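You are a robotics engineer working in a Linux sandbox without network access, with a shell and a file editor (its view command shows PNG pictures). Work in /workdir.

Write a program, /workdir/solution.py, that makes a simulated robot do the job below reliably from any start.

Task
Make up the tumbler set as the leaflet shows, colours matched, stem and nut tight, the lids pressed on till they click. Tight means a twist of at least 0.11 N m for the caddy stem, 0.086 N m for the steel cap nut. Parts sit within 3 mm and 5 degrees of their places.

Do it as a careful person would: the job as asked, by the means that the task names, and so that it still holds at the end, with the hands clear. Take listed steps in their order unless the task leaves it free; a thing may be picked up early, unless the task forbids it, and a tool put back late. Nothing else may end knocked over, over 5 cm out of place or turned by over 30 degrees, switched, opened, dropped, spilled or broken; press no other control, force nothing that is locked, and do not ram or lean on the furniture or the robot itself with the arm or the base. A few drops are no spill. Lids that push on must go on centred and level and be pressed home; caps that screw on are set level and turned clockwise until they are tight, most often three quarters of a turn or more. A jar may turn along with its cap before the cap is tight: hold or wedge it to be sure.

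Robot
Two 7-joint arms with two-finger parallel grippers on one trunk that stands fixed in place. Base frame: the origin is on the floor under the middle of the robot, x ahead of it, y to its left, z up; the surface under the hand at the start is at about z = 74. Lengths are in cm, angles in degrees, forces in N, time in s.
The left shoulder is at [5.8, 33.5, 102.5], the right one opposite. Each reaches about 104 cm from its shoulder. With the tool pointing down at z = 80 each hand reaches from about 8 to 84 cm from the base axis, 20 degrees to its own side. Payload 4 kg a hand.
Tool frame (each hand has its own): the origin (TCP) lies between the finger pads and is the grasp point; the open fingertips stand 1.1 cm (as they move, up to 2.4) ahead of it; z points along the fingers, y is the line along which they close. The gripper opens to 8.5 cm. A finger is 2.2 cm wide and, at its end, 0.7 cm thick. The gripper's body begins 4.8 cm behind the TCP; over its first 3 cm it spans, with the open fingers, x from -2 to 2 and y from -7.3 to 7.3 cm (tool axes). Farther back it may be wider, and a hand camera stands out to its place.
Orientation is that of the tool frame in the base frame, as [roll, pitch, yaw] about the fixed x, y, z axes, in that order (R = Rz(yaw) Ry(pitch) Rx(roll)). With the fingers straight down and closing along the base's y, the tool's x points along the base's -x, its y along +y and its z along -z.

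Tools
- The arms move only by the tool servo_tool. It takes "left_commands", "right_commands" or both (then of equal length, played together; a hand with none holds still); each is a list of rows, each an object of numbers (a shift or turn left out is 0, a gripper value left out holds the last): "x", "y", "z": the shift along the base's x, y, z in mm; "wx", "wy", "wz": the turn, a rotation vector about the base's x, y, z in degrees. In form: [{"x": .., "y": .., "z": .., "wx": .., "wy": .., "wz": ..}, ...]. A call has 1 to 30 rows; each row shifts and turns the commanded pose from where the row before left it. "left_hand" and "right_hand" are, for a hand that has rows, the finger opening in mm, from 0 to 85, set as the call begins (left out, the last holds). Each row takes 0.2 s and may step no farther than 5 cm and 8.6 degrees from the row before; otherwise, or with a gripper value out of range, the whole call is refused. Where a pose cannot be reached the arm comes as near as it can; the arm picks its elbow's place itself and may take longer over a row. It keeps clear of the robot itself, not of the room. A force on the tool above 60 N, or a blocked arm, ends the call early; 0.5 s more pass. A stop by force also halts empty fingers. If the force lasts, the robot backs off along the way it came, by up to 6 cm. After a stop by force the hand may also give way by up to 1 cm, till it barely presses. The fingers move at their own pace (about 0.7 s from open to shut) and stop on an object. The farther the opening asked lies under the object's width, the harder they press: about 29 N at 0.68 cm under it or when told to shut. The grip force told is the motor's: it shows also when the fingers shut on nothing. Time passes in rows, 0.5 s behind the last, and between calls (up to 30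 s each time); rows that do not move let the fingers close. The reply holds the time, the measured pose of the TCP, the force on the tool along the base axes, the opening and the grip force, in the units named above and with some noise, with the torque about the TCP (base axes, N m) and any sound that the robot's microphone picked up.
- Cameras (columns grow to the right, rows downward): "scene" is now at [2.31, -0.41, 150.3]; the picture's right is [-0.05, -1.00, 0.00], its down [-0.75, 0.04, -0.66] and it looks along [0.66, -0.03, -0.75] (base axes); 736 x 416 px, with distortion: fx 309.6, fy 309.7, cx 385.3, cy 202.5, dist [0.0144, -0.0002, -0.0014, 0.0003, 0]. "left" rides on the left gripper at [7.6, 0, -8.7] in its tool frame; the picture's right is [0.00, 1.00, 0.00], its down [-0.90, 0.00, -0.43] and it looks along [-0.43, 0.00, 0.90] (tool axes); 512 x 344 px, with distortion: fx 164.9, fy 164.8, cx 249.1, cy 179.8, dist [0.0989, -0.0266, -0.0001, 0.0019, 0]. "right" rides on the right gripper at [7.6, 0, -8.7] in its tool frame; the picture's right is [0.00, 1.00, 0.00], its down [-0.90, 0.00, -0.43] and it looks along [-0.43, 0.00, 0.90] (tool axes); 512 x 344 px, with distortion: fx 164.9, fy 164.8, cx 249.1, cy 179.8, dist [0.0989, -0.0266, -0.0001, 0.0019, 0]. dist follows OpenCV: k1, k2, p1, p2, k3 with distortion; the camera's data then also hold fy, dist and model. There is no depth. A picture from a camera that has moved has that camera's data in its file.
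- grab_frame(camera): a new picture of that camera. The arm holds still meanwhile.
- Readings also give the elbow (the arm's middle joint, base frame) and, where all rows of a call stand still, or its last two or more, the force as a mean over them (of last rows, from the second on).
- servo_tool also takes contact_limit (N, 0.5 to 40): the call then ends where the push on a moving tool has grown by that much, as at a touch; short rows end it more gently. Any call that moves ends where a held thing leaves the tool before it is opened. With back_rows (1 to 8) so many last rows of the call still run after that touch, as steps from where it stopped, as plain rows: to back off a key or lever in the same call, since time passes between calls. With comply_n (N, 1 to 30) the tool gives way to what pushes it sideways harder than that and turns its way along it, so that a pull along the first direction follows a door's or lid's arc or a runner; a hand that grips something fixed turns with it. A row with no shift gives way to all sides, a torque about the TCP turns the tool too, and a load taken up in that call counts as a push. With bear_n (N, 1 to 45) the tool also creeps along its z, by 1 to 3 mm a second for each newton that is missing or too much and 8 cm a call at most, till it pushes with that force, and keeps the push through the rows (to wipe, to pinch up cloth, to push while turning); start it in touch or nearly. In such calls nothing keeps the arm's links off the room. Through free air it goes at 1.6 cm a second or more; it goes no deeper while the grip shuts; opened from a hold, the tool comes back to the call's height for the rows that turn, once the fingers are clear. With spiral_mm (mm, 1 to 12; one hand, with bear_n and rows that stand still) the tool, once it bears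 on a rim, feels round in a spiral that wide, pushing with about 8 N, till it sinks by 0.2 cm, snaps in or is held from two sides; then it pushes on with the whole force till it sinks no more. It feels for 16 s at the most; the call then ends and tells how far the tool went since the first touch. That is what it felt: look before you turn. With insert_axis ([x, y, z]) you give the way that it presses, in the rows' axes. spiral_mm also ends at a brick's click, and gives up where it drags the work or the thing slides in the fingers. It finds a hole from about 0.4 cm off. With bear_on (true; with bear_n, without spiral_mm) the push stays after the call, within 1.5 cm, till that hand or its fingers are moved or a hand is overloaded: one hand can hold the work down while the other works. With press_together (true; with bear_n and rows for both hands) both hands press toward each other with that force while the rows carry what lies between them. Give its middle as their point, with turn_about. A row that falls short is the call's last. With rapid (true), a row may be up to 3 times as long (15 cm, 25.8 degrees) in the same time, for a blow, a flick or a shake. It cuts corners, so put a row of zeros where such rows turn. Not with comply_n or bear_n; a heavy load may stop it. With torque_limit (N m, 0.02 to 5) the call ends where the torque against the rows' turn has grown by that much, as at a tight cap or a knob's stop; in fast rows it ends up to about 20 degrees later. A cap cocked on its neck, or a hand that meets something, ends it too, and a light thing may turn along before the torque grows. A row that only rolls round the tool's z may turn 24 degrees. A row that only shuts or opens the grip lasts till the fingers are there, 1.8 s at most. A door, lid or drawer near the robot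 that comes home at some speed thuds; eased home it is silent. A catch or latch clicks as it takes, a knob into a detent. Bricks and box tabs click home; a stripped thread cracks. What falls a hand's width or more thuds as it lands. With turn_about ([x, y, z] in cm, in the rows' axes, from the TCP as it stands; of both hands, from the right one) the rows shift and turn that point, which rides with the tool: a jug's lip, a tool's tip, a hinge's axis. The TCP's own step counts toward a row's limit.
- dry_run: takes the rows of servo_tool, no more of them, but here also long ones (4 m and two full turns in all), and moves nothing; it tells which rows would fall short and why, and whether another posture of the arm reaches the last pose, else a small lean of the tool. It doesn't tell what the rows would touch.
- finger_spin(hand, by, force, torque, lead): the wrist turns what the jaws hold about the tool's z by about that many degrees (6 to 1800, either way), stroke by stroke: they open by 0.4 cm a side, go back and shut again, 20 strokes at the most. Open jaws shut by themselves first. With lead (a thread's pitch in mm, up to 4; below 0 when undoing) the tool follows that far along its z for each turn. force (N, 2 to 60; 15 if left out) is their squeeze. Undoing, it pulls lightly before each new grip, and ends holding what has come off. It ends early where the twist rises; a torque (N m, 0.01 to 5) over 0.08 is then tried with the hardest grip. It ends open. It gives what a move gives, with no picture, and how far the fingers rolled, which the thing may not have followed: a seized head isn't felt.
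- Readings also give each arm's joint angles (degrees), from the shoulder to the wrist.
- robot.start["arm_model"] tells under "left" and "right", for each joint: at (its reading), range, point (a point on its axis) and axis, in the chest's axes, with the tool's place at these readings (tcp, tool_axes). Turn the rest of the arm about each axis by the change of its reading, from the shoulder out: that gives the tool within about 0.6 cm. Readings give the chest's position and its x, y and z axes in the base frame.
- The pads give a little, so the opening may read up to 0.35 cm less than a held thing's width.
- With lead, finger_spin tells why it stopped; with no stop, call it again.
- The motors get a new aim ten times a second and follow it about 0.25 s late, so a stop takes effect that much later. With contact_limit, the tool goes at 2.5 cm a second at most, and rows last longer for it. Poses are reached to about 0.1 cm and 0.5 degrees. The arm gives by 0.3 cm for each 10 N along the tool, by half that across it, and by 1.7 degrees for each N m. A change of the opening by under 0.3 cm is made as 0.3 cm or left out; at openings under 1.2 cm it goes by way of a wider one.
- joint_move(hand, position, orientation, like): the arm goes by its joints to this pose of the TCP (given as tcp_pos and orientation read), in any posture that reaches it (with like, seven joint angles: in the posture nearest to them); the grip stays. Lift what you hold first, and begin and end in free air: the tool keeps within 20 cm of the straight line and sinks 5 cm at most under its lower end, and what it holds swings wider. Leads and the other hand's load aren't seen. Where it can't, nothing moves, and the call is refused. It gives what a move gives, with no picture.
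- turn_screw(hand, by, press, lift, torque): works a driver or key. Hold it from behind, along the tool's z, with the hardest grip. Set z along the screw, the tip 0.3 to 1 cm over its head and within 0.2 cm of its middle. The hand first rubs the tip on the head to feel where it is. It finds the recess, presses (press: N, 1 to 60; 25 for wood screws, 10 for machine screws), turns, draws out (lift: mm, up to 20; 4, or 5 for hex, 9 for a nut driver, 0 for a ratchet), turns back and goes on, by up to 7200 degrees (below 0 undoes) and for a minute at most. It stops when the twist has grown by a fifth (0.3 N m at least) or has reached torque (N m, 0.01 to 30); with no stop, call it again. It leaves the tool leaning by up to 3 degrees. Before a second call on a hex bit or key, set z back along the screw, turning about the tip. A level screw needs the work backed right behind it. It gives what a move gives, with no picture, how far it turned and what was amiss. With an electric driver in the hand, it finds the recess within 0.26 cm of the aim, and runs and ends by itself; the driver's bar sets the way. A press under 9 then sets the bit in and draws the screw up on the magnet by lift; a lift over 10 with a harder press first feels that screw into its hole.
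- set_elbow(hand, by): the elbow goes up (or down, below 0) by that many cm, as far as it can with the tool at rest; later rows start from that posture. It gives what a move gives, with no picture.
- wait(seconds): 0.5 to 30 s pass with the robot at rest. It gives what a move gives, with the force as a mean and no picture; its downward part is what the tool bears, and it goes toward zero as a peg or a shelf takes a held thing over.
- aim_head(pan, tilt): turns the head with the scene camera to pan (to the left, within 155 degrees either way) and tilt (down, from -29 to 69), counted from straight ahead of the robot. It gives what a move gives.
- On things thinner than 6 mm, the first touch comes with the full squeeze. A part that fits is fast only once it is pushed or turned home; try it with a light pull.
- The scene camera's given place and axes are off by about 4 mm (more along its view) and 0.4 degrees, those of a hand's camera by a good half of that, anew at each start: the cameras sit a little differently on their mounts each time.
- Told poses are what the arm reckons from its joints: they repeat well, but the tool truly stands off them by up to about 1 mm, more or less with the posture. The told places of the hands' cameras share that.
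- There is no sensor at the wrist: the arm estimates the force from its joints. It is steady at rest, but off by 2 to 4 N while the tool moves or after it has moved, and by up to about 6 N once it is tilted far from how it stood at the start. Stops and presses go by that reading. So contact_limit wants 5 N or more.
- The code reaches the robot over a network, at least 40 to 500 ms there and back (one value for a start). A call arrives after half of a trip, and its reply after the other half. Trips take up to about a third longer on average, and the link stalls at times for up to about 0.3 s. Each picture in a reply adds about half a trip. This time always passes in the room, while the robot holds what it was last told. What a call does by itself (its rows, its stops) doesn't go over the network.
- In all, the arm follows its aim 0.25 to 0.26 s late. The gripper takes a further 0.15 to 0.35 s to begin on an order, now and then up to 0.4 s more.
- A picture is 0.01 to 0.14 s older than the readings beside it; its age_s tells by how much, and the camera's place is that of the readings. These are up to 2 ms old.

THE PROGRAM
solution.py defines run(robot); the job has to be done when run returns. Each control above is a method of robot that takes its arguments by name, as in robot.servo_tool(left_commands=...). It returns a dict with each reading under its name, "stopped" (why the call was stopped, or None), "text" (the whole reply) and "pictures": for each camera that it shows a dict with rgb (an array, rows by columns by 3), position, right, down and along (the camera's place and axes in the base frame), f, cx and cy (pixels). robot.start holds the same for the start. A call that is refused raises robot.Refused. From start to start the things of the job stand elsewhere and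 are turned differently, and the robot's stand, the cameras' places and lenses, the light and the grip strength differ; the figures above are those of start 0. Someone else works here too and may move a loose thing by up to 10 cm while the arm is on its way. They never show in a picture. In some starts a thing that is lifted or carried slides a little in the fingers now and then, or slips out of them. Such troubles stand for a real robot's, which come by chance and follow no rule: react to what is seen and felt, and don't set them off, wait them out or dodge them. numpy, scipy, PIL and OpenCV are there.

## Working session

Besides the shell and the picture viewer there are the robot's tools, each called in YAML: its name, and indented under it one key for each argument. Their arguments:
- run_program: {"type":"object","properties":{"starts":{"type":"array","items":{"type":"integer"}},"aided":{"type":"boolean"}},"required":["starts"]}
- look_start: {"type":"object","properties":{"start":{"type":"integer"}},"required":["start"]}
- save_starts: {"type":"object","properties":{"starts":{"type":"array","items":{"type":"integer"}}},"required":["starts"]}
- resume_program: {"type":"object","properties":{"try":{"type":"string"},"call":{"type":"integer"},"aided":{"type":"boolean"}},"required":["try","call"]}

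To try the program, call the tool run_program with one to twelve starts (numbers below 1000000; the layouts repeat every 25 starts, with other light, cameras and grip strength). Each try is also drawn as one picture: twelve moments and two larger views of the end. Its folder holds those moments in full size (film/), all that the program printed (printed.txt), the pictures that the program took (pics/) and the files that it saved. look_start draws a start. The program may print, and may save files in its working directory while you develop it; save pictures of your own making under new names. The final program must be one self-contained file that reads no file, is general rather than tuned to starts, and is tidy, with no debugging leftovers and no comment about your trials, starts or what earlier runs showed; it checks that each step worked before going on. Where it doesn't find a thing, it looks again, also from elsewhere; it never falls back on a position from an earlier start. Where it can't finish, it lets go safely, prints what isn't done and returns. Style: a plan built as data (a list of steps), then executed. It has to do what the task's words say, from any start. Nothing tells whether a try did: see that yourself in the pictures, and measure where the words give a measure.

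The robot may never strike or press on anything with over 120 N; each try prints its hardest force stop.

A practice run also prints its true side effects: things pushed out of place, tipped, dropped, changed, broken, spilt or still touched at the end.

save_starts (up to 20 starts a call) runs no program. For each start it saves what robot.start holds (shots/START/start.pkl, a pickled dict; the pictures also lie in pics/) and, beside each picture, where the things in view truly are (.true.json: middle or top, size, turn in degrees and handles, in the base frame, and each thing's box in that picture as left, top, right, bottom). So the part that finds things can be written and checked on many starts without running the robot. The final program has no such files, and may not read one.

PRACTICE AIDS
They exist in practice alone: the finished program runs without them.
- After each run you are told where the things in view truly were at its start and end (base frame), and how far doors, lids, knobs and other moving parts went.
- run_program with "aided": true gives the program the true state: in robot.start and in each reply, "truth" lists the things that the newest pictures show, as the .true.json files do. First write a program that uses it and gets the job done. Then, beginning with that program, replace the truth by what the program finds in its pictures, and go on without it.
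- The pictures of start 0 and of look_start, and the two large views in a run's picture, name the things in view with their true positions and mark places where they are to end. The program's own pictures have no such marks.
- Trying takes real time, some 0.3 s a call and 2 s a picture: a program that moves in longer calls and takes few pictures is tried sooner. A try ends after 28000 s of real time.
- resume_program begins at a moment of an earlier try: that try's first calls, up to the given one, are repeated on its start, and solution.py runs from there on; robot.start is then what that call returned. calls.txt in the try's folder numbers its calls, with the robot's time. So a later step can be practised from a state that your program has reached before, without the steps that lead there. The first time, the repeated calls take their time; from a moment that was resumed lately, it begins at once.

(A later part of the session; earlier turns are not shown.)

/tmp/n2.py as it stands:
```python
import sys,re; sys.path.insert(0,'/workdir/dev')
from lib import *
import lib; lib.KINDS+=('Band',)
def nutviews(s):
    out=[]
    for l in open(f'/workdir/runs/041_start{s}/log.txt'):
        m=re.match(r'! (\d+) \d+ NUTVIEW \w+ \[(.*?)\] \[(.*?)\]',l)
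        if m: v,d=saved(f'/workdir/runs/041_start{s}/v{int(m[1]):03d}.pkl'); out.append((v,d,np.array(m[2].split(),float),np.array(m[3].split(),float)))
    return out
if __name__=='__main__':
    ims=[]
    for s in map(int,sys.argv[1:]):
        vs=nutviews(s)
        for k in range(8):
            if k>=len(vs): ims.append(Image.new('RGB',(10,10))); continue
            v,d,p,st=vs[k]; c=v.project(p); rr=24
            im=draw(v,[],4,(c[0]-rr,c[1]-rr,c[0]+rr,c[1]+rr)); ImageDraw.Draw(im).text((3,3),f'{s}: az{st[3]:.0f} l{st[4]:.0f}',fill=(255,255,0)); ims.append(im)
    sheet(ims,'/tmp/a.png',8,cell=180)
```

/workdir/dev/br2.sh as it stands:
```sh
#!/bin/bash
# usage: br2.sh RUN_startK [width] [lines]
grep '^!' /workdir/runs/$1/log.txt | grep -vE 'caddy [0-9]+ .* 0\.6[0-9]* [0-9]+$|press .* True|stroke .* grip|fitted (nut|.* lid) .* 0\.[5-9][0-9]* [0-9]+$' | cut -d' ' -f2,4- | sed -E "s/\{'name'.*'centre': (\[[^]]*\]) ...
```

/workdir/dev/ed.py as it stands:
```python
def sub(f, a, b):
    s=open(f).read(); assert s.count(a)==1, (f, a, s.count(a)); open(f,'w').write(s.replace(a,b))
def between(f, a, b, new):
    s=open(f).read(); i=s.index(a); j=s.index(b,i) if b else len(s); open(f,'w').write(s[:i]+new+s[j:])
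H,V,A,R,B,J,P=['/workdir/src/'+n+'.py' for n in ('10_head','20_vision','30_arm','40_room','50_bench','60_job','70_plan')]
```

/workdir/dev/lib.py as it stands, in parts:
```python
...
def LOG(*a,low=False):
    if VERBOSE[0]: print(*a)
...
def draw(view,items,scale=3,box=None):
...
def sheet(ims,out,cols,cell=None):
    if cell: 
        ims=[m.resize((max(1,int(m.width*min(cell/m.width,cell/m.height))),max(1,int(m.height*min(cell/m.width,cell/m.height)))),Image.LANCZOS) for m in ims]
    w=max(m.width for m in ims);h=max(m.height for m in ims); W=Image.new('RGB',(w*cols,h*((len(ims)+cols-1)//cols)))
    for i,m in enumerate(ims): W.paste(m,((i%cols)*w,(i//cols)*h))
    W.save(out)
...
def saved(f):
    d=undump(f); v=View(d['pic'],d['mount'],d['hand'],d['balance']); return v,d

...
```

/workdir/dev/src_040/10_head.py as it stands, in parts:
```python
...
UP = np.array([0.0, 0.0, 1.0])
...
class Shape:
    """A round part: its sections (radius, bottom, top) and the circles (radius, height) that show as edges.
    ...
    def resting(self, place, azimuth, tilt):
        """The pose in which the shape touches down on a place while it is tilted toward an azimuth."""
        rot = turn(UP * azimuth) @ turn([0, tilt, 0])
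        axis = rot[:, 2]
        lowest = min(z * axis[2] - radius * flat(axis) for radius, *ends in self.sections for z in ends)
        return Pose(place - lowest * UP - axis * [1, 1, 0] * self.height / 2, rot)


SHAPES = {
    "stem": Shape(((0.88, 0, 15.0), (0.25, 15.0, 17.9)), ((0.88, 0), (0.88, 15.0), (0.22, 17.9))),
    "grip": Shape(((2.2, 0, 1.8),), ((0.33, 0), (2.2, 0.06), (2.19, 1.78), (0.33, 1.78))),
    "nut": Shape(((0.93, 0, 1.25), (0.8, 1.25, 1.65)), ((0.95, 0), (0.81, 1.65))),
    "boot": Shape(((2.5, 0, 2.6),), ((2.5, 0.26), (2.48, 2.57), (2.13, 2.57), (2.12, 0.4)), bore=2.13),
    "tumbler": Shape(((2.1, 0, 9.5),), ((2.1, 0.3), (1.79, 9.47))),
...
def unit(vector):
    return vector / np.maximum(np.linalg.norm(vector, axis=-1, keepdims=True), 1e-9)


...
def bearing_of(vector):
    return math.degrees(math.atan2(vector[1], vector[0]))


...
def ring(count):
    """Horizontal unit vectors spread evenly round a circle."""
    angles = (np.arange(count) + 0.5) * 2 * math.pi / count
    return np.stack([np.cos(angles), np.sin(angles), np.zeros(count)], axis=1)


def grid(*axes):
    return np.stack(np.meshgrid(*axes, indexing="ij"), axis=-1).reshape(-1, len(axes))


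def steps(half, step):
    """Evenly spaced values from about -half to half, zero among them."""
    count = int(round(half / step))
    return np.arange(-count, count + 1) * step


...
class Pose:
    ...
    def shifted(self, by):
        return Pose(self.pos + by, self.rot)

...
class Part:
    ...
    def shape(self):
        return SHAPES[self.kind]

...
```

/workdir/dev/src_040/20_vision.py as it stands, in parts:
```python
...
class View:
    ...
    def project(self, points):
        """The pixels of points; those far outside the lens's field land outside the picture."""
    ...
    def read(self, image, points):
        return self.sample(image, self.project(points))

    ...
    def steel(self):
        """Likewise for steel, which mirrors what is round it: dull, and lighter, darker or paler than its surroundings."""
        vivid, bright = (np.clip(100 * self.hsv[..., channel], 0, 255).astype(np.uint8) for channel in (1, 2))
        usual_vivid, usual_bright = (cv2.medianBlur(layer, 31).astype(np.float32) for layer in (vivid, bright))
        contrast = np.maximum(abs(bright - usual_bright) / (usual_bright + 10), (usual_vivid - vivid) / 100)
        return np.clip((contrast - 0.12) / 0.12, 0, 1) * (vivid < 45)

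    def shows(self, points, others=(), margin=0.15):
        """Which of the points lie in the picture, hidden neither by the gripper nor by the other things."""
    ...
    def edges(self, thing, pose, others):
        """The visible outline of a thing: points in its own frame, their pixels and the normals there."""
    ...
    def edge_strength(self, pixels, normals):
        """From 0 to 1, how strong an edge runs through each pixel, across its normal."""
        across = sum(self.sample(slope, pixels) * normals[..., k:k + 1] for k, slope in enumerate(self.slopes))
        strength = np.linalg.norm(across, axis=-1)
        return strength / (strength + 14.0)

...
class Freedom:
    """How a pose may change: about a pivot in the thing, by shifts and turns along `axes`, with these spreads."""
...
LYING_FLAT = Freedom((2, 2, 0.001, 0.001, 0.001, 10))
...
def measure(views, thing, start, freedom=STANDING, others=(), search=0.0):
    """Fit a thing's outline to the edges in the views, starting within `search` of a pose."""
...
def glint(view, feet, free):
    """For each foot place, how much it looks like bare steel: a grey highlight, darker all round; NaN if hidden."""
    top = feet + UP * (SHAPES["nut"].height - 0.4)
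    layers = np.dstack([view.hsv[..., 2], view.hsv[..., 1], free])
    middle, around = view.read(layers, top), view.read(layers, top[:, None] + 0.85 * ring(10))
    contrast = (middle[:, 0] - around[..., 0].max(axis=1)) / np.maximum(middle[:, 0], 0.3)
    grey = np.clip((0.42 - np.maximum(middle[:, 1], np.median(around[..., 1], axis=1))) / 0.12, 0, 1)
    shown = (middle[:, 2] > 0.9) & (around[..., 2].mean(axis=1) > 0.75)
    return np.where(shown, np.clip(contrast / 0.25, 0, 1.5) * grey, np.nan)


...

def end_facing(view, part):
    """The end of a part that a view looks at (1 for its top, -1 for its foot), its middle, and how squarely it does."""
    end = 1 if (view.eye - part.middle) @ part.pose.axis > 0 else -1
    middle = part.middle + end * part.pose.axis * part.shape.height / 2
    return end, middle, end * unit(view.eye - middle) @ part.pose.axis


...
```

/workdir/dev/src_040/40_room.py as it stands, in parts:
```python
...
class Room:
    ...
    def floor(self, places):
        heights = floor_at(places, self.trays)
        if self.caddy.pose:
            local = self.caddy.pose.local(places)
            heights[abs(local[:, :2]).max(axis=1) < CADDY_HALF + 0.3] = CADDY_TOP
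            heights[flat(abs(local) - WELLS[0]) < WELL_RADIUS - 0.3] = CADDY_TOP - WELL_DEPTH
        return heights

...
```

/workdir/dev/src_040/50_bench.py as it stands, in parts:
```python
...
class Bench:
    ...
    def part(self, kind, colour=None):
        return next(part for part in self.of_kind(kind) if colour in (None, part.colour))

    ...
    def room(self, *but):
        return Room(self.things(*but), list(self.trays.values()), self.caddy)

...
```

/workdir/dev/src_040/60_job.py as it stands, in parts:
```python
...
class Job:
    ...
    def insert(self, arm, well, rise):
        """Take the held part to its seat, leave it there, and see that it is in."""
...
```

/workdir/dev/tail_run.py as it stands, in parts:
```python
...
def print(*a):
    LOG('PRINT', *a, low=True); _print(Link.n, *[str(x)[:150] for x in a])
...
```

View /tmp/a.png

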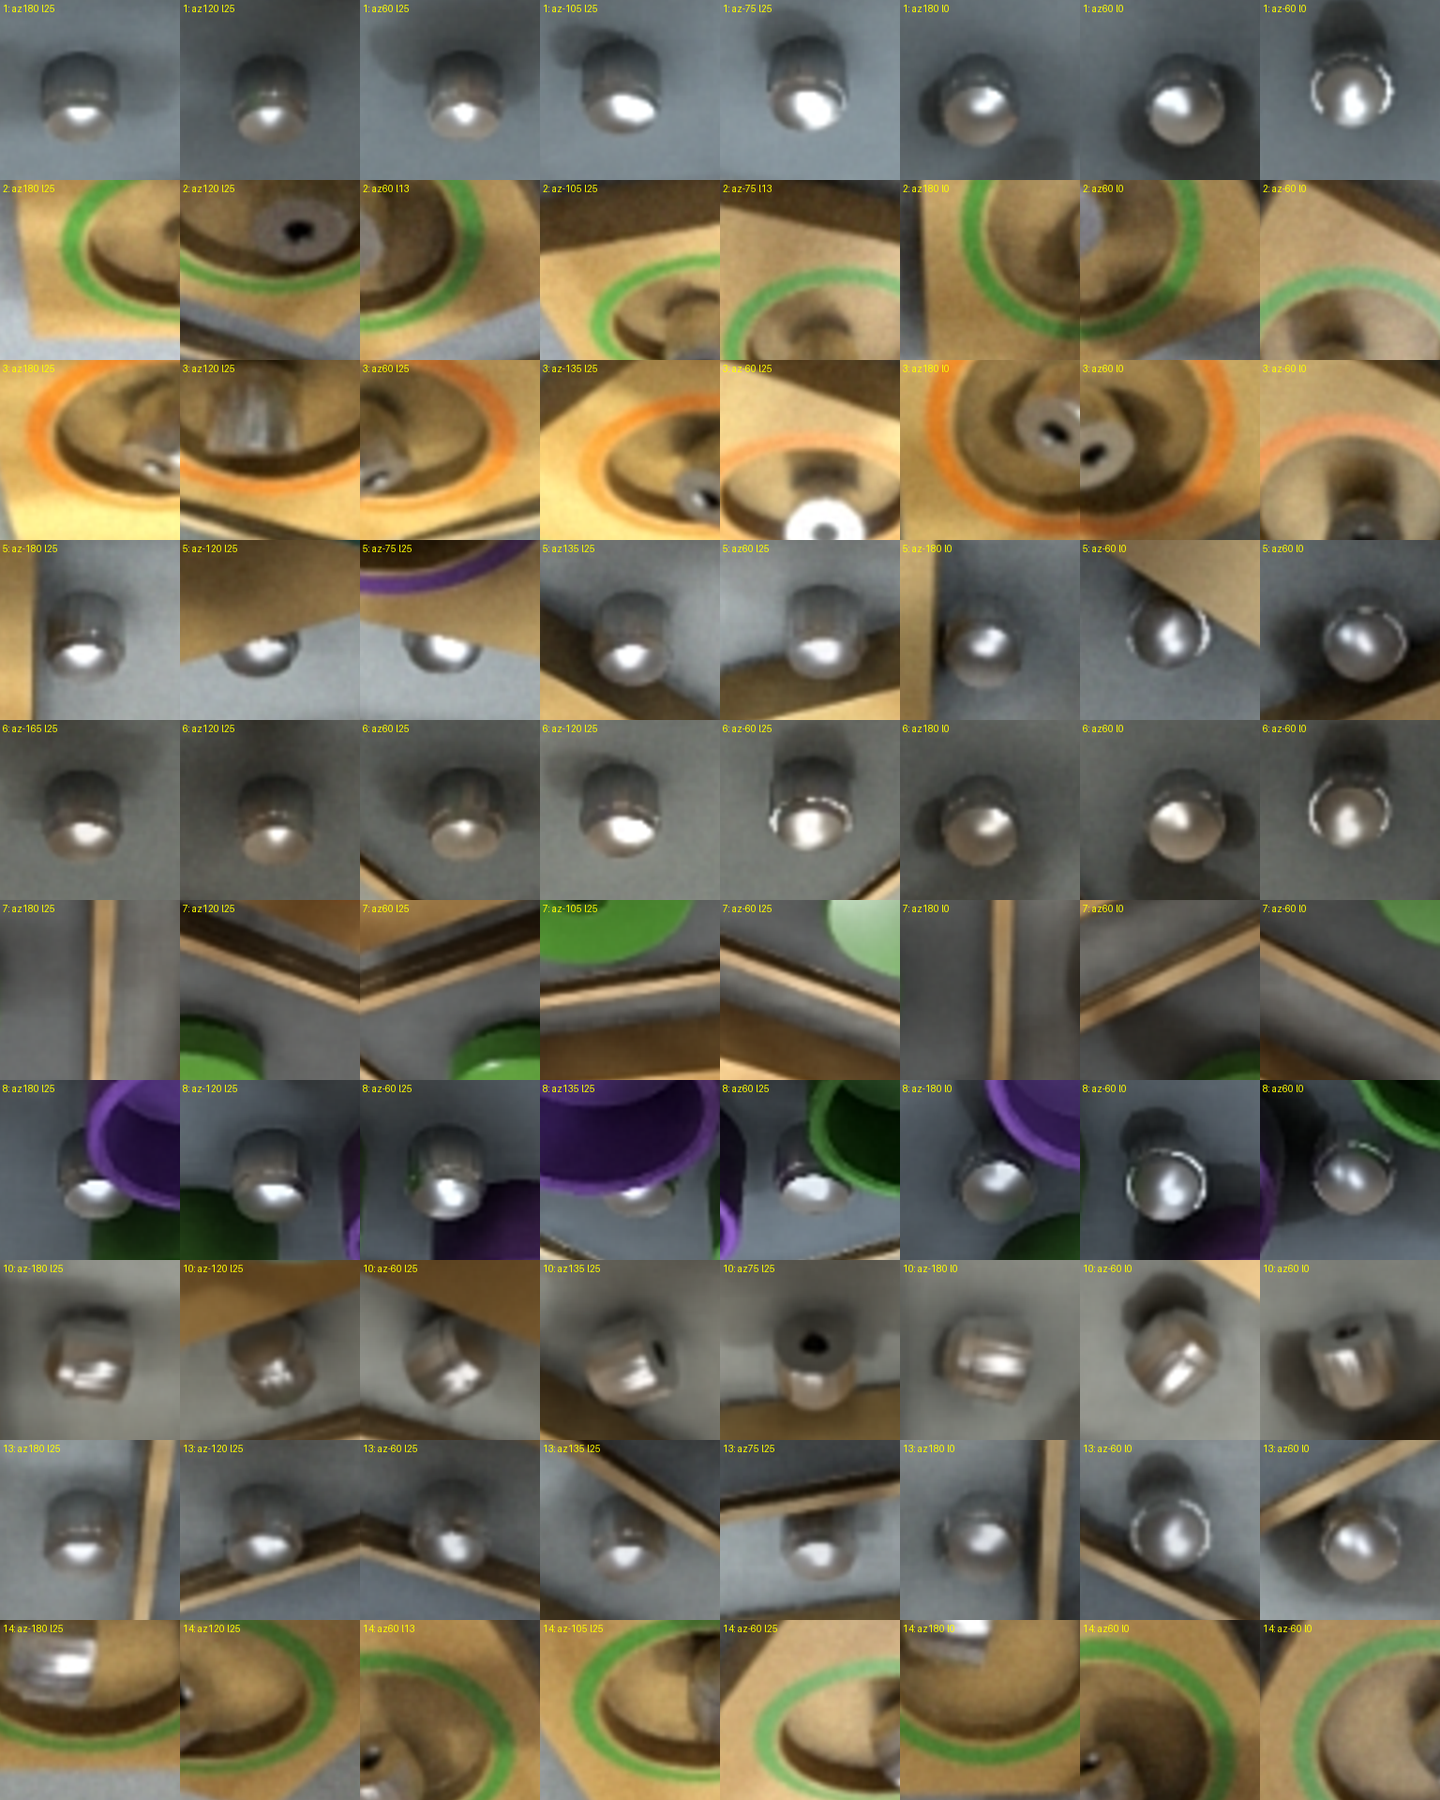

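```bash
cd /workdir; export OMP_NUM_THREADS=1; cat > /tmp/n3.py <<'E'
import sys,re,os; sys.path.insert(0,'/workdir/dev'); sys.path.insert(0,'/tmp')
from lib import *
from n2 import nutviews
import lib
SHAPES['nut']=Shape(((0.93, 0, 1.25), (0.8, 1.25, 1.65)), ((0.95, 0), (0.81, 1.65)))
def cases():
    P={1:(62.8,-19.6),2:(62.8,-8.8),3:(53.6,-5.6),5:(60,8),6:(54,-34.8),7:(55.6,-23.2),8:(56.8,14.8),10:(58,9.2),13:(58.4,12.8),14:(61.6,-14.8)}
    for s,p in P.items():
        vs=nutviews(s); b=vs[0][1]['bench']
        for tag,sel in (('a',(0,2,4)),('b',(5,6,7))):
            yield f'{s}{tag}',[vs[k][0] for k in sel],b,np.r_[p,75.25]
    for r,ns,pl in (('039_start21',(294,297,301),(61,-4.7)),('039_start21',(351,354,358),(61,-4.7))):
        vs=[saved(f'/workdir/runs/{r}/v{n}.pkl') for n in ns]; yield r[-2:]+str(ns[0]),[v for v,_ in vs],vs[0][1]['bench'],np.r_[pl,75.25]
def hole(view,pose,shifts,others):
    sq=-unit(view.eye-pose.pos)@pose.axis
    if sq<0.2: return 0*shifts[:,0]
    pts=pose.place(np.vstack([0*UP,0.62*ring(8)]))+shifts[:,None]
    val=view.read(view.hsv[...,2],pts); ok=view.shows(pts[:,0],others)
    return ok*min(sq,0.6)*(np.clip(1-val[:,0]/np.maximum(np.sort(val[:,1:],axis=1)[:,1],0.02),0,0.6)-0.25)
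def search(views,part,around,room,W=0.6,WS=0.0):
    out=[]; near=steps(2.1,0.15); spots=grid(near,near,[0])+around; spots[:,2]=room.floor(spots)
    rests=[(0,0),(0,180)]+[(a,90) for a in range(0,360,20)]+[(a,155) for a in range(0,360,45)]
    charts=[cv2.GaussianBlur(v.steel(),(0,0),1.0) for v in views]
    for az,tilt in rests:
        pose=part.shape.resting(spots[len(spots)//2],az,tilt); shifts=spots-spots[len(spots)//2]
        e=0;h=0;n=0
        for v in views:
            pts,_,nor=v.edges(part,pose,()); 
            if not len(pts): continue
            P=pose.place(pts)+shifts[:,None]; e=e+v.edge_strength(v.project(P),nor).mean(axis=1); n+=1; h=h+hole(v,pose,shifts,room.things)
        tot=e/max(n,1)+W*h; k=np.argmax(tot)
        out.append((tot[k],(e/max(n,1))[k],h[k],az,tilt,pose.shifted(shifts[k])))
    return sorted(out,key=lambda o:-o[0])
if __name__=='__main__':
    ims=[]
    for name,views,b,place in cases():
        p=b.part('nut'); p.pose=None; room=b.room(); t=time.time()
        o=search(views,p,place,room); best=o[0]; alt=next(x for x in o if abs(x[4]-best[4])>40)
        fit=measure(views,p,best[5],replace(LYING_FLAT,pivot=UP*.8),room.things)
        p.pose=fit.pose
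        print(name,'best',np.round(best[:5],2),'alt',np.round(alt[:5],2),p.middle,round(fit.support,2),fit.points,round(time.time()-t,1),flush=True)
        for v in views:
            c=v.project(p.middle); r=20; im=draw(v,[(p,p.pose,room.things)],4,(c[0]-r,c[1]-r,c[0]+r,c[1]+r)); ImageDraw.Draw(im).text((3,3),name,fill=(255,255,0)); ims.append(im)
    sheet(ims,'/tmp/a.png',12,cell=130)
E
python /tmp/n3.py
```

```text
1a best [0.49 0.49 0.   0.   0.  ] alt [  0.37   0.34   0.05 120.    90.  ] [ 63.02 -19.1   75.43] 0.79 122 0.6
1b best [0.48 0.48 0.   0.   0.  ] alt [ 0.41  0.41  0.   60.   90.  ] [ 63.   -19.13  75.43] 0.71 120 0.6
2a best [  0.8    0.45   0.58  90.   155.  ] alt [0.46 0.46 0.   0.   0.  ] [62.58 -8.38 76.29] 0.49 81 0.6
2b best [  0.89   0.51   0.63 135.   155.  ] alt [  0.51   0.51   0.   100.    90.  ] [62.3  -8.59 76.29] 0.53 79 0.6
3a best [  0.62   0.52   0.17 135.   155.  ] alt [  0.53   0.53   0.   220.    90.  ] [53.48 -5.45 76.29] 0.64 80 0.6
3b best [  0.9    0.52   0.63 135.   155.  ] alt [  0.47   0.47   0.   300.    90.  ] [53.47 -5.46 76.29] 0.7 80 0.6
5a best [0.5 0.5 0.  0.  0. ] alt [ 0.43  0.43  0.   80.   90.  ] [60.23  7.83 74.82] 0.82 95 0.6
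5b best [  0.52   0.32   0.34 135.   155.  ] alt [0.42 0.42 0.   0.   0.  ] [60.02  7.16 75.09] 0.29 75 0.6
6a best [0.47 0.47 0.   0.   0.  ] alt [  0.32   0.3    0.03 120.    90.  ] [ 53.81 -34.22  75.43] 0.83 122 0.6
6b best [0.47 0.47 0.   0.   0.  ] alt [  0.39   0.4   -0.02 140.    90.  ] [ 53.83 -34.25  75.43] 0.78 121 0.6
7a best [ 0.37  0.33  0.06 80.   90.  ] alt [0.34 0.34 0.   0.   0.  ] [ 54.9  -22.35  74.93] 0.35 110 0.7
7b best [ 0.34  0.34  0.   60.   90.  ] alt [0.33 0.33 0.   0.   0.  ] [ 55.03 -22.06  74.93] 0.26 124 0.8
8a best [0.43 0.43 0.   0.   0.  ] alt [  0.41   0.41   0.   320.    90.  ] [56.9  15.29 75.42] 0.86 87 0.8
8b best [0.44 0.44 0.   0.   0.  ] alt [  0.41   0.41   0.   320.    90.  ] [56.88 15.3  75.43] 0.77 111 0.8
10a best [  0.56   0.45   0.2  260.    90.  ] alt [0.44 0.44 0.   0.   0.  ] [58.02  9.91 74.93] 0.68 111 0.8
10b best [  0.48   0.4    0.12 260.    90.  ] alt [0.44 0.44 0.   0.   0.  ] [58.    9.86 74.93] 0.52 124 0.8
13a best [0.46 0.46 0.   0.   0.  ] alt [  0.43   0.38   0.07 160.    90.  ] [58.55 12.99 74.82] 0.76 121 0.8
13b best [  0.5    0.43   0.12 220.    90.  ] alt [0.48 0.48 0.   0.   0.  ] [57.3  13.63 74.93] 0.35 124 0.8
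14a best [  0.48   0.48   0.   260.    90.  ] alt [0.48 0.48 0.   0.   0.  ] [ 61.77 -14.49  76.13] 0.72 61 0.9
14b best [  0.47   0.35   0.2  135.   155.  ] alt [  0.46   0.46   0.   260.    90.  ] [ 60.58 -14.14  76.29] 0.24 79 0.8Traceback (most recent call last):
  File "/tmp/n3.py", line 36, in <module>
    for name,views,b,place in cases():
                              ~~~~~^^
  File "/tmp/n3.py", line 13, in cases
    vs=[saved(f'/workdir/runs/{r}/v{n}.pkl') for n in ns]; yield r[-2:]+str(ns[0]),[v for v,_ in vs],vs[0][1]['bench'],np.r_[pl,75.25]
        ~~~~~^^^^^^^^^^^^^^^^^^^^^^^^^^^^^^^
  File "/workdir/dev/lib.py", line 46, in saved
    d=undump(f); v=View(d['pic'],d['mount'],d['hand'],d['balance']); return v,d
  File "/workdir/dev/lib.py", line 44, in undump
    def undump(name): return _U(open(name,'rb')).load()
                                ~~~~^^^^^^^^^^^
FileNotFoundError: [Errno 2] No such file or directory: '/workdir/runs/039_start21/v294.pkl'
```

View /tmp/a.png

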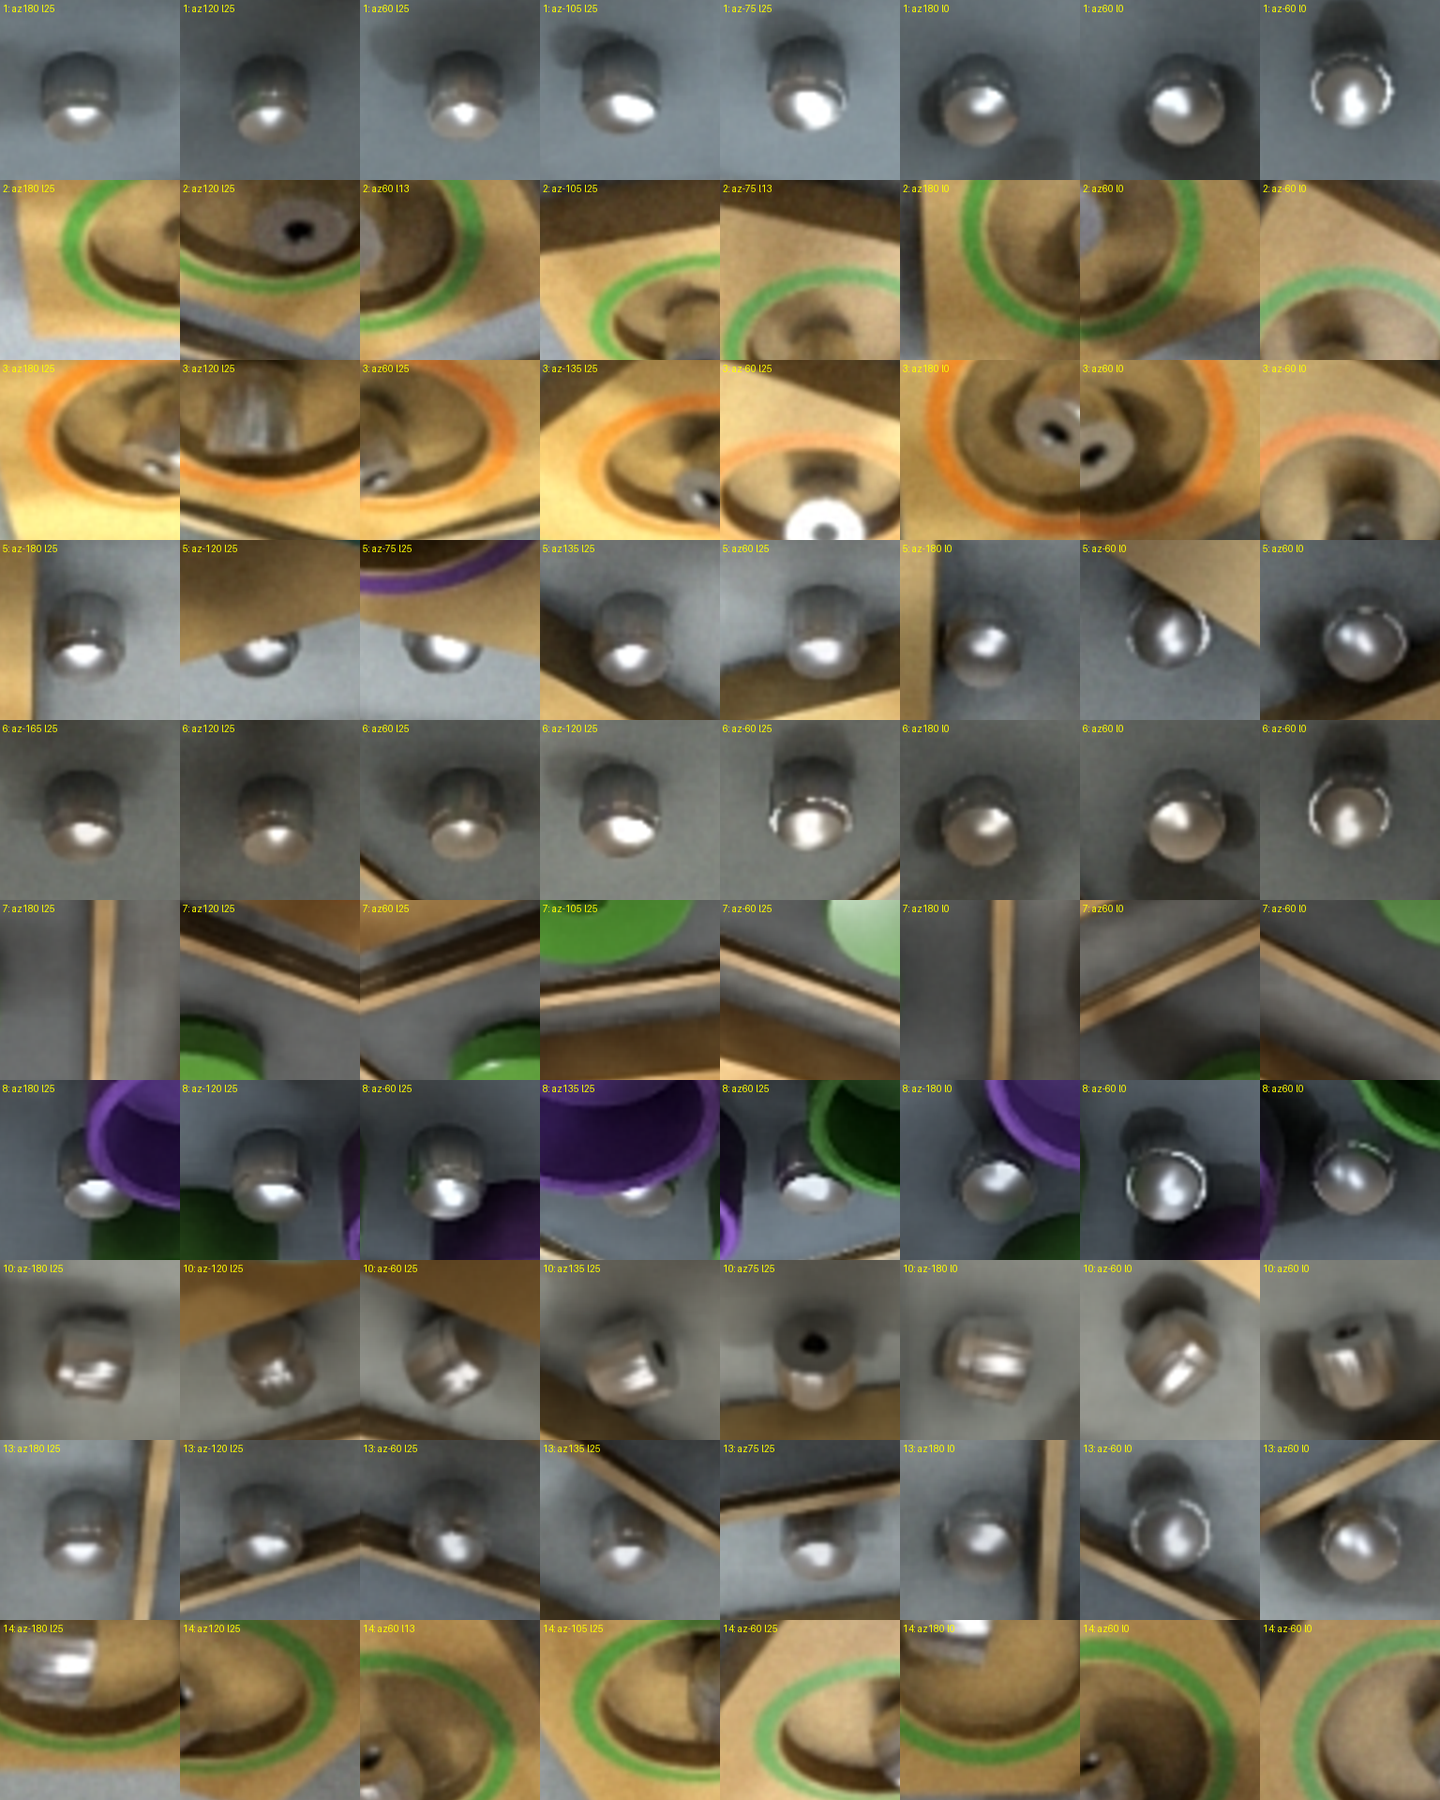

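```bash
cd /workdir; grep -h "sight nut" runs/03[4-9]*/log.txt runs/04*/log.txt | awk '{print $NF}' | sort -n | tr '\n' ' '; echo; grep -h -A3 "grip nut" runs/037*/log.txt | grep "load nut" | cut -c1-80 | head -14; grep -h "study nut" runs/039*/log.txt runs/040*/log.txt| cut -c1-140; ls runs/039_start21/v*.pkl | sed 's/.*v//; s/.pkl//' | tr '\n' ' '
```

```text
0 ] ] ] ] ] ] ] ] 0.25 0.29 0.33 0.35 0.35 0.4 0.41 0.45 0.45 0.47 0.47 0.5 0.5 0.5 0.53 0.53 0.54 0.55 0.55 0.55 0.57 0.57 0.6 0.62 0.65 0.65 0.65 0.66 0.68 0.69 0.7 0.72 0.72 0.73 0.75 0.78 0.78 0.78 0.78 0.78 0.78 0.78 0.78 0.8 0.8 0.8 0.82 0.82 0.85 0.88 0.88 0.88 0.88 0.88 0.9 0.9 0.9 0.9 0.9 0.9 0.93 0.93 0.95 0.97 0.97 
  255 364 load nut 0.89 27 [0.04 0.01 0.  ] 0.05
! 299 467 load nut 0.22 27 [-0.01 -0.   -0.  ] 0.09
  240 356 load nut 0.9 31 [ 0.    0.01 -0.  ] 0.02
  288 532 load nut 0.5 34 [-0.02  0.01  0.  ] 0.05
  308 579 load nut 0.59 32 [0.1  0.01 0.  ] 0.05
! 367 679 load nut 0.31 26 [ 0.05 -0.   -0.  ] 0.1
  248 413 load nut 0.53 32 [0.07 0.01 0.  ] 0.08
  238 386 load nut 0.69 36 [ 0.05 -0.01 -0.  ] 0.04
  256 424 load nut 0.67 33 [ 0. -0.  0.] 0.15
  242 351 load nut 0.79 28 [ 0.01 -0.01  0.  ] 0.03
  260 386 load nut 0.75 28 [ 0.08 -0.01  0.  ] 0.02
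  239 389 load nut 0.47 34 [ 0.05 -0.01 -0.  ] 0.08
  243 399 load nut 0.78 32 [ 0.09  0.01 -0.  ] 0.13
  238 377 load nut 0.81 37 [ 0.06 -0.   -0.  ] 0.04
! 301 537 study nut [60.8  -4.4  75.25] [60.87 -4.6  74.76] [-0.3  -0.05 -0.95] 0.56 112 3
! 358 697 study nut [60.4  -4.4  75.25] [60.87 -4.82 74.5 ] [-0.25 -0.37 -0.9 ] 0.55 118 3
! 376 752 study nut [61.6  -4.4  75.25] [60.91 -4.45 74.74] [-0.34 -0.13 -0.93] 0.56 107 3
007 010 013 016 019 023 030 034 038 041 044 048 053 060 072 076 080 083 088 093 097 103 107 114 116 118 125 131 133 135 142 150 152 154 161 167 169 171 178 184 186 188 190 197 204 206 208 210 212 214 216 218 220 226 234 236 245 250 254 262 267 280 289 293 297 301 306 311 316 324 328 333 337 346 350 354 358 365 368 372 376 385 392 397 403 407 413 418 424 429 436 440 447 452 455 458 461 465 471 478 482 488 494 501 512 516 520 523 527 533 538 545 549 560 565 574 578 581 585 590 595 601 610 614 618 621 626 633 637 643 647 657 662 672 676 680 684 689 692 696 702 709 713 722 726 730 733 737 741 744 747 751 755 759 764 767 771 778 784 795 798 801 805 809 812 816 819 824 830 835 840 844 851 858 
```

```bash
cd /workdir; export OMP_NUM_THREADS=1; python - <<'E'
import sys; sys.path.insert(0,'dev')
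from ed import *
sub(H,'((0.95, 0), (0.81, 1.65))),','((0.3, 0), (0.95, 0), (0.81, 1.65))),')
sub(V,'''def end_facing(view, part):''','''def hole_shows(views, pose, shifts, others):
    """For each shift of a nut's pose, the evidence that its hole is there: a black spot in the middle of its foot."""
    points, evidence = pose.place(np.vstack([0 * UP, 0.62 * ring(8)])) + shifts[:, None], np.zeros(len(shifts))
    for view in views:
        squarely = unit(pose.pos - view.eye) @ pose.axis
        if squarely > 0.2:
            bright = view.read(view.hsv[..., 2], points)
            contrast = 1 - bright[:, 0] / np.maximum(np.sort(bright[:, 1:], axis=1)[:, 1], 0.02)
            evidence += view.shows(points[:, 0], others) * min(squarely, 0.6) * (np.clip(contrast, 0, 0.6) - 0.25)
    return evidence


def measure_nut(views, nut, places, others):
    """The best fit of the nut on any of the places, where it rests on its foot, its side or its dome."""
    def merit(fit):
        return fit.support * min(fit.points / 60, 1) + 0.6 * hole_shows(views, fit.pose, np.zeros((1, 3)), others)[0]

    rests = [(0, 0), (0, 180), *grid(range(0, 360, 20), [90]), *grid(range(0, 360, 45), [160])]
    middle, rough = places[len(places) // 2], []
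    for azimuth, tilt in rests:
        pose = nut.shape.resting(middle, azimuth, tilt)
        scores = 0.6 * hole_shows(views, pose, places - middle, others)
        for view in views:
            points, _, normals = view.edges(nut, pose, ())
            pixels = view.project(pose.place(points) + (places - middle)[:, None])
            scores += view.edge_strength(pixels, normals).sum(axis=1) / max(len(points), 1) / len(views)
        rough.append((scores.max() + 0.1 * (tilt == 0), pose.shifted(places[scores.argmax()] - middle)))
    fits = []
    for _, pose in sorted(rough, key=lambda entry: -entry[0])[:12]:
        rocking = Freedom((2, 2, 0.1, 8, 8, 0.001)) if pose.tilt > 120 else LYING_FLAT
        fits.append(measure(views, nut, pose, replace(rocking, pivot=UP * nut.shape.height / 2), others))
        LOG("   nut", fits[-1].pose.place(UP * 0.8), fits[-1].pose.axis, round(fits[-1].support, 2), fits[-1].points, round(merit(fits[-1]), 2))
    return max(fits, key=merit)


def end_facing(view, part):''')
E
cat > /tmp/n3.py <<'E'
import sys,re,os; sys.path.insert(0,'/workdir/dev'); sys.path.insert(0,'/tmp')
from lib import *
from n2 import nutviews
def cases():
    P={1:(62.8,-19.6),2:(62.8,-8.8),3:(53.6,-5.6),5:(60,8),6:(54,-34.8),7:(55.6,-23.2),8:(56.8,14.8),10:(58,9.2),13:(58.4,12.8),14:(61.6,-14.8)}
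    for s,p in P.items():
        vs=nutviews(s); b=vs[0][1]['bench']
        for tag,sel in (('a',(0,2,4)),('b',(5,6,7))):
            yield f'{s}{tag}',[vs[k][0] for k in sel],b,np.r_[p,75.25]
    for r,ns,pl in (('039_start21',(293,297,301),(61,-4.7)),('039_start21',(350,354,358),(61,-4.7)),('039_start21',(368,372,376),(61,-4.7))):
        vs=[saved(f'/workdir/runs/{r}/v{n}.pkl') for n in ns]; yield r[-2:]+str(ns[0]),[v for v,_ in vs],vs[0][1]['bench'],np.r_[pl,75.25]
ims=[]
for name,views,b,place in cases():
    p=b.part('nut'); p.pose=None; room=b.room(); t=time.time()
    places=grid(steps(2.1,.15),steps(2.1,.15),[0])+place; places[:,2]=room.floor(places)
    fit=measure_nut(views,p,places,room.things); p.pose=fit.pose
    print(name,p.middle,round(p.pose.tilt),round(bearing_of(p.pose.axis)),round(fit.support,2),fit.points,round(time.time()-t,1),flush=True)
    for v in views:
        c=v.project(p.middle); r=18; im=draw(v,[(p,p.pose,room.things)],4,(c[0]-r,c[1]-r,c[0]+r,c[1]+r)); ImageDraw.Draw(im).text((3,3),name,fill=(255,255,0)); ims.append(im)
sheet(ims,'/tmp/b.png',12,cell=115)
E
python /tmp/n3.py
```

```text
1a [ 63.02 -19.1   75.43] 0 171 0.79 122 1.3
1b [ 63.   -19.13  75.43] 0 -170 0.71 120 1.3
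2a [62.55 -8.89 76.25] 179 -138 0.82 114 1.2
2b [62.55 -8.83 76.29] 177 127 0.92 116 1.2
3a [53.48 -5.42 76.3 ] 152 122 0.78 116 1.2
3b [53.51 -5.46 76.26] 156 123 0.76 114 1.2
5a [60.23  7.83 74.82] 0 -57 0.82 95 1.2
5b [60.25  7.8  74.83] 0 88 0.73 108 1.2
6a [ 53.81 -34.22  75.43] 0 165 0.83 122 1.3
6b [ 53.83 -34.25  75.43] 0 179 0.78 121 1.2
7a [ 57.35 -22.4   74.93] 90 -93 0.41 113 1.3
7b [ 55.46 -22.35  74.93] 90 88 0.39 149 1.2
8a [56.9  15.29 75.42] 0 21 0.86 87 1.3
8b [56.88 15.3  75.43] 0 171 0.77 111 1.2
10a [57.98  9.89 74.93] 90 -109 0.66 123 1.3
10b [58.    9.81 74.93] 90 -104 0.51 136 1.3
13a [58.55 12.99 74.82] 0 85 0.76 121 1.4
13b [58.89 13.68 74.93] 90 -39 0.49 149 1.6
14a [ 61.77 -14.5   76.13] 90 -99 0.7 64 1.3
14b [ 61.79 -14.51  76.13] 90 -100 0.85 67 1.5
21293 [60.9  -4.67 75.  ] 156 -130 0.66 151 1.3
21350 [60.92 -4.72 75.04] 155 -125 0.68 153 1.3
21368 [61.02 -4.74 75.05] 153 -107 0.6 153 1.3
```

```bash
cd /workdir; export OMP_NUM_THREADS=1; python - <<'E'
import sys; sys.path.insert(0,'dev')
from ed import *
sub(H,'Shape(((0.93, 0, 1.25), (0.8, 1.25, 1.65)), ((0.3, 0)','Shape(((0.93, 0, 1.25), (0.8, 1.25, 1.65), (0.35, 1.65, 1.88)), ((0.3, 0)')
sub(V,'top = feet + UP * (SHAPES["nut"].height - 0.4)','top = feet + UP * SHAPES["nut"].sections[0][2]')
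sub(V,'*grid(range(0, 360, 45), [160])]','*grid(range(0, 360, 45), [155])]')
E
python /tmp/n3.py | awk '{printf "%s | ", $0} NR%3==0 {print ""}'
```

```text
1a [ 63.02 -19.1   75.54] 0 171 0.79 122 1.4 | 1b [ 63.   -19.13  75.54] 0 -170 0.71 120 1.4 | 2a [62.56 -8.9  76.15] 179 -97 0.84 114 1.3 | 
2b [62.55 -8.83 76.19] 177 125 0.92 116 1.4 | 3a [53.44 -5.36 76.21] 151 122 0.76 116 1.5 | 3b [53.47 -5.41 76.18] 154 123 0.81 116 1.5 | 
5a [60.23  7.83 74.94] 0 -57 0.82 95 1.6 | 5b [60.25  7.8  74.94] 0 88 0.73 108 1.7 | 6a [ 53.81 -34.22  75.54] 0 165 0.83 122 1.6 | 
6b [ 53.83 -34.25  75.54] 0 179 0.78 121 1.4 | 7a [ 57.47 -22.52  74.93] 90 -92 0.38 112 1.6 | 7b [ 57.49 -21.61  74.93] 90 -77 0.4 128 1.9 | 
8a [56.9  15.29 75.54] 0 21 0.86 87 1.8 | 8b [56.88 15.3  75.54] 0 171 0.77 111 1.6 | 10a [57.95  9.78 74.93] 90 -109 0.65 121 1.9 | 
10b [57.96  9.8  74.93] 90 -101 0.51 136 1.6 | 13a [58.55 12.99 74.94] 0 85 0.76 121 1.5 | 13b [58.36 13.58 74.94] 0 -45 0.52 120 1.6 | 
14a [ 61.75 -14.61  76.13] 90 -99 0.7 64 1.3 | 14b [ 61.77 -14.63  76.13] 90 -100 0.79 67 1.4 | 21293 [60.86 -4.73 74.91] 155 -128 0.68 151 1.2 | 
21350 [60.97 -4.84 74.98] 151 -108 0.66 154 1.7 | 21368 [60.89 -4.74 74.95] 154 -124 0.64 153 1.4 | 
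```

```bash
cd /workdir; export OMP_NUM_THREADS=1; bash dev/br2.sh 040_start23 150 200 | sed -n '/DROP.*tumbler/,$p' | head -30
```

```text
425 DROP purple tumbler rim [59.73 -13.44 85.87] 6 7.0
443 . set_e r {'by': -3.3161056240640505} [59.19, -13.08, 88.05] F [-2.4, -2.4, -1.3] w 8.48 0.1 right hand out of reach, : row 1
445 . set_e r {'by': -5.193059354988776} [59.91, -13.49, 88.33] F [-2.6, -1.0, -1.5] w 8.48 0.0 right hand out of reach, : row 1
446 . servo r [60.32, -13.94, 88.44] F [-2.2, -1.9, 0.0] w 8.48 0.0 right hand out of reach, : row 2 (row 2: joint 5, 7 at its end (1 is at the should
447 . set_e r {'by': -5.372107521990102} [60.33, -13.94, 88.46] F [-2.2, -1.8, 0.0] w 8.48 0.1 right hand out of reach, : row 1
448 . servo r [60.44, -14.09, 88.44] F [-2.9, 0.0, 0.1] w 8.48 0.1 right hand out of reach, : row 1 (row 1: joint 5, 7 at its end (1 is at the shoulde
449 . set_e r {'by': -5.408192246827241} [60.43, -14.08, 88.43] F [-2.8, 0.1, 0.2] w 8.48 0.0 right hand out of reach, : row 1
450 . servo r [60.42, -14.18, 88.45] F [-2.4, -0.3, 0.0] w 8.48 0.0 right hand out of reach, : row 1 (row 1: joint 5, 7 at its end (1 is at the should
451 . set_e r {'by': -5.355348779185576} [60.42, -14.17, 88.45] F [-2.4, -0.2, 0.0] w 8.48 0.0 right hand out of reach, : row 1
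452 . servo r [60.52, -14.26, 88.45] F [-2.3, -0.3, -0.9] w 8.48 0.1 right hand out of reach, : row 1 (row 1: joint 5, 7 at its end (1 is at the shoul
453 . set_e r {'by': -5.232095669379589} [60.51, -14.27, 88.43] F [-2.2, -0.4, -0.8] w 8.48 0.1 right hand out of reach, : row 1
454 . servo r [60.5, -14.38, 88.46] F [-2.4, -0.6, -0.8] w 8.48 0.0 right hand out of reach, : row 1 (row 1: joint 5, 7 at its end (1 is at the should
455 . set_e r {'by': -5.313098541234552} [60.5, -14.37, 88.48] F [-2.4, -0.6, -0.8] w 8.48 0.1 right hand out of reach, : row 1
456 . servo r [60.65, -14.41, 88.46] F [-2.1, -0.9, -0.5] w 8.48 0.1 right hand out of reach, : row 1 (row 1: joint 5, 7 at its end (1 is at the shoul
457 . set_e r {'by': -5.23649780618679} [60.65, -14.41, 88.44] F [-2.1, -0.9, -0.5] w 8.48 0.1 right hand out of reach, : row 1
458 . servo r [60.65, -14.53, 88.45] F [-2.7, -0.9, -0.5] w 8.48 0.1 right hand out of reach, : row 1 (row 1: joint 5, 7 at its end (1 is at the shoul
459 . servo r [60.76, -14.65, 88.44] F [-2.6, -0.7, 0.5] w 8.48 0.1 right hand out of reach, : row 1 (row 1: joint 5, 7 at its end (1 is at the should
460 . servo r [60.87, -14.8, 88.45] F [-2.4, -0.9, 0.1] w 8.48 0.1 right hand out of reach, : row 1 (row 1: joint 5, 7 at its end (1 is at the shoulde
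460  far left tumbler in: the right hand does not get to its place
477 . set_e r {'by': -3.0147719857581023} [59.16, -12.98, 88.04] F [-2.5, -1.0, 0.4] w 8.48 0.0 right hand out of reach, : row 1
479 . set_e r {'by': -5.226109859028782} [59.9, -13.53, 88.32] F [-2.9, -2.3, -0.4] w 8.48 0.0 right hand out of reach, : row 1
480 . servo r [60.29, -14.02, 88.53] F [-1.6, -0.4, -0.1] w 8.48 0.0 right hand out of reach, : row 2 (row 2: joint 5, 7 at its end (1 is at the shoul
481 . set_e r {'by': -5.4105521418796485} [60.3, -14.03, 88.54] F [-1.7, -0.4, -0.2] w 8.48 0.1 right hand out of reach, : row 1
482 . servo r [60.42, -14.14, 88.53] F [-2.5, 0.3, 0.4] w 8.48 0.1 right hand out of reach, : row 1 (row 1: joint 5, 7 at its end (1 is at the shoulde
483 . set_e r {'by': -5.338503758287644} [60.41, -14.13, 88.52] F [-2.4, 0.4, 0.4] w 8.48 0.1 right hand out of reach, : row 1
484 . servo r [60.41, -14.13, 88.53] F [-2.4, 0.4, 0.5] w 8.48 0.0 right hand out of reach, : row 1 (row 1: joint 5, 7 at its end (1 is at the shoulde
485 . set_e r {'by': -5.334950427014363} [60.41, -14.13, 88.52] F [-2.4, 0.3, 0.6] w 8.48 0.0 right hand out of reach, : row 1
486 . servo r [60.54, -14.23, 88.54] F [-1.8, -1.9, 0.1] w 8.48 0.0 right hand out of reach, : row 1 (row 1: joint 5, 7 at its end (1 is at the should
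487 . set_e r {'by': -5.308225948129746} [60.52, -14.23, 88.53] F [-1.8, -1.8, 0.1] w 8.48 0.0 right hand out of reach, : row 1
488 . servo r [60.51, -14.32, 88.52] F [-2.3, -1.5, -0.2] w 8.48 0.0 right hand out of reach, : row 1 (row 1: joint 5, 7 at its end (1 is at the shoul
```

```bash
cd /workdir; export OMP_NUM_THREADS=1; bash dev/br2.sh 040_start11 150 200 | sed -n '/DROP.*tumbler/,$p' | head -50
```

```text
417 DROP orange tumbler rim [55.13 13.93 86.51] 5 7.7
434 study orange tumbler [55.2 11.2 75.25] [55.12 9.77 77.64] [0.03 0.91 -0.41] 0.94 268 3
438 ends -0.13 4
438 truth [55.1, 9.5, 77.7] 67
438 truth [64.6, -16.6, 75.4] 0
449 grip orange tumbler right [55.14 9.38 78.7 87.72 3.21 0.01] 4.11 35.5
455 put down orange tumbler [58. -20.33 74.6 ] -11 [58.3 -21.03 80.45 -60. 58.05 0. ]
479 lower orange tumbler 1.23
481 fitted orange boot [-0.04 -0.01 0.01] 0.2 0.54 65
486 lower orange tumbler 1.19
488 load orange tumbler 0.7 92 [-0.28 0. 0.03] 2.16
491 lower orange tumbler 1.28
496 lower orange tumbler 2.15
498 fitted orange boot [-0.12 -0.17 -0.04] 0.1 0.55 66
502 lower orange tumbler 1.89
504 fitted orange boot [-0.01 0. 0.03] 0.2 0.32 69
508 lower orange tumbler 1.84
510 fitted orange boot [-0.17 -0.08 -0.04] 0.2 0.33 66
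513 lower orange tumbler 1.83
515 fitted orange boot [-0.04 -0.04 0.04] 0.1 0.53 70
519 lower orange tumbler 1.82
525 put down orange tumbler [72. -0.38 74. ] 0 [71.74 -0.98 82.77 -100. 23.75 0. ]
529  near right tumbler in: the orange tumbler does not go in
540 load orange tumbler 0.38 90 [-0.01 -0.02 0. ] 0.08
544 far 0.8 84 [-0.15 -0.03 0.27] 2.13
544 fitted orange boot [0.13 -0.1 -0.01] 0.2 0.22 64
547 lower orange tumbler -0.36
549 fitted orange boot [0.13 -0.13 -0.02] 0.2 0.34 68
554 . servo r [53.39, -5.76, 87.57] F [0.9, -0.1, -0.3] w 6.0 0.0 heard: thud, thud
555 fitted orange tumbler [-0.11 -0.22 -0.04] 0.1 0.23 88
555  near right tumbler in: the orange tumbler is not in its seat
573 study orange tumbler [53.46 -5.46 75.6 ] [59.75 2.31 78.3 ] [0.81 0.58 0. ] 0.32 185 3
573 truth [33.0, 175.0, 2.1] 90
573 truth [64.6, -16.6, 75.4] 0
587 study orange tumbler [71.6 -1.2 75.25] [71.54 -1.17 77.74] [0.18 0.11 -0.98] 0.41 275 3
587 truth [33.0, 175.0, 2.1] 90
587 truth [64.6, -16.6, 75.4] 0
598 study orange tumbler [58.4 -1.2 75.25] [57.93 -3.81 79.94] [-0.02 0.91 -0.42] 0.43 191 3
598 truth [33.0, 175.0, 2.1] 90
598 truth [64.6, -16.6, 75.4] 0
617 study orange tumbler [58.8 5.6 75.25] [59.03 -1.34 78.3 ] [-0.35 -0.94 0. ] 0.39 197 3
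617 truth [33.0, 175.0, 2.1] 90
617 truth [64.6, -16.6, 75.4] 0
621  near right tumbler in: the orange tumbler is not to be found
633 study orange tumbler [53.46 -5.46 75.6 ] [59.77 1.55 78.3 ] [0.99 0.15 -0. ] 0.28 191 3
633 truth [64.6, -16.6, 75.4] 0
647 study orange tumbler [71.6 -1.2 75.25] [71.54 -1.14 77.75] [0.18 0.11 -0.98] 0.37 275 3
647 truth [64.6, -16.6, 75.4] 0
658 study orange tumbler [58.4 -1.2 75.25] [57.93 -4.13 80.03] [-0.01 0.92 -0.4 ] 0.44 191 3
658 truth [64.6, -16.6, 75.4] 0
```

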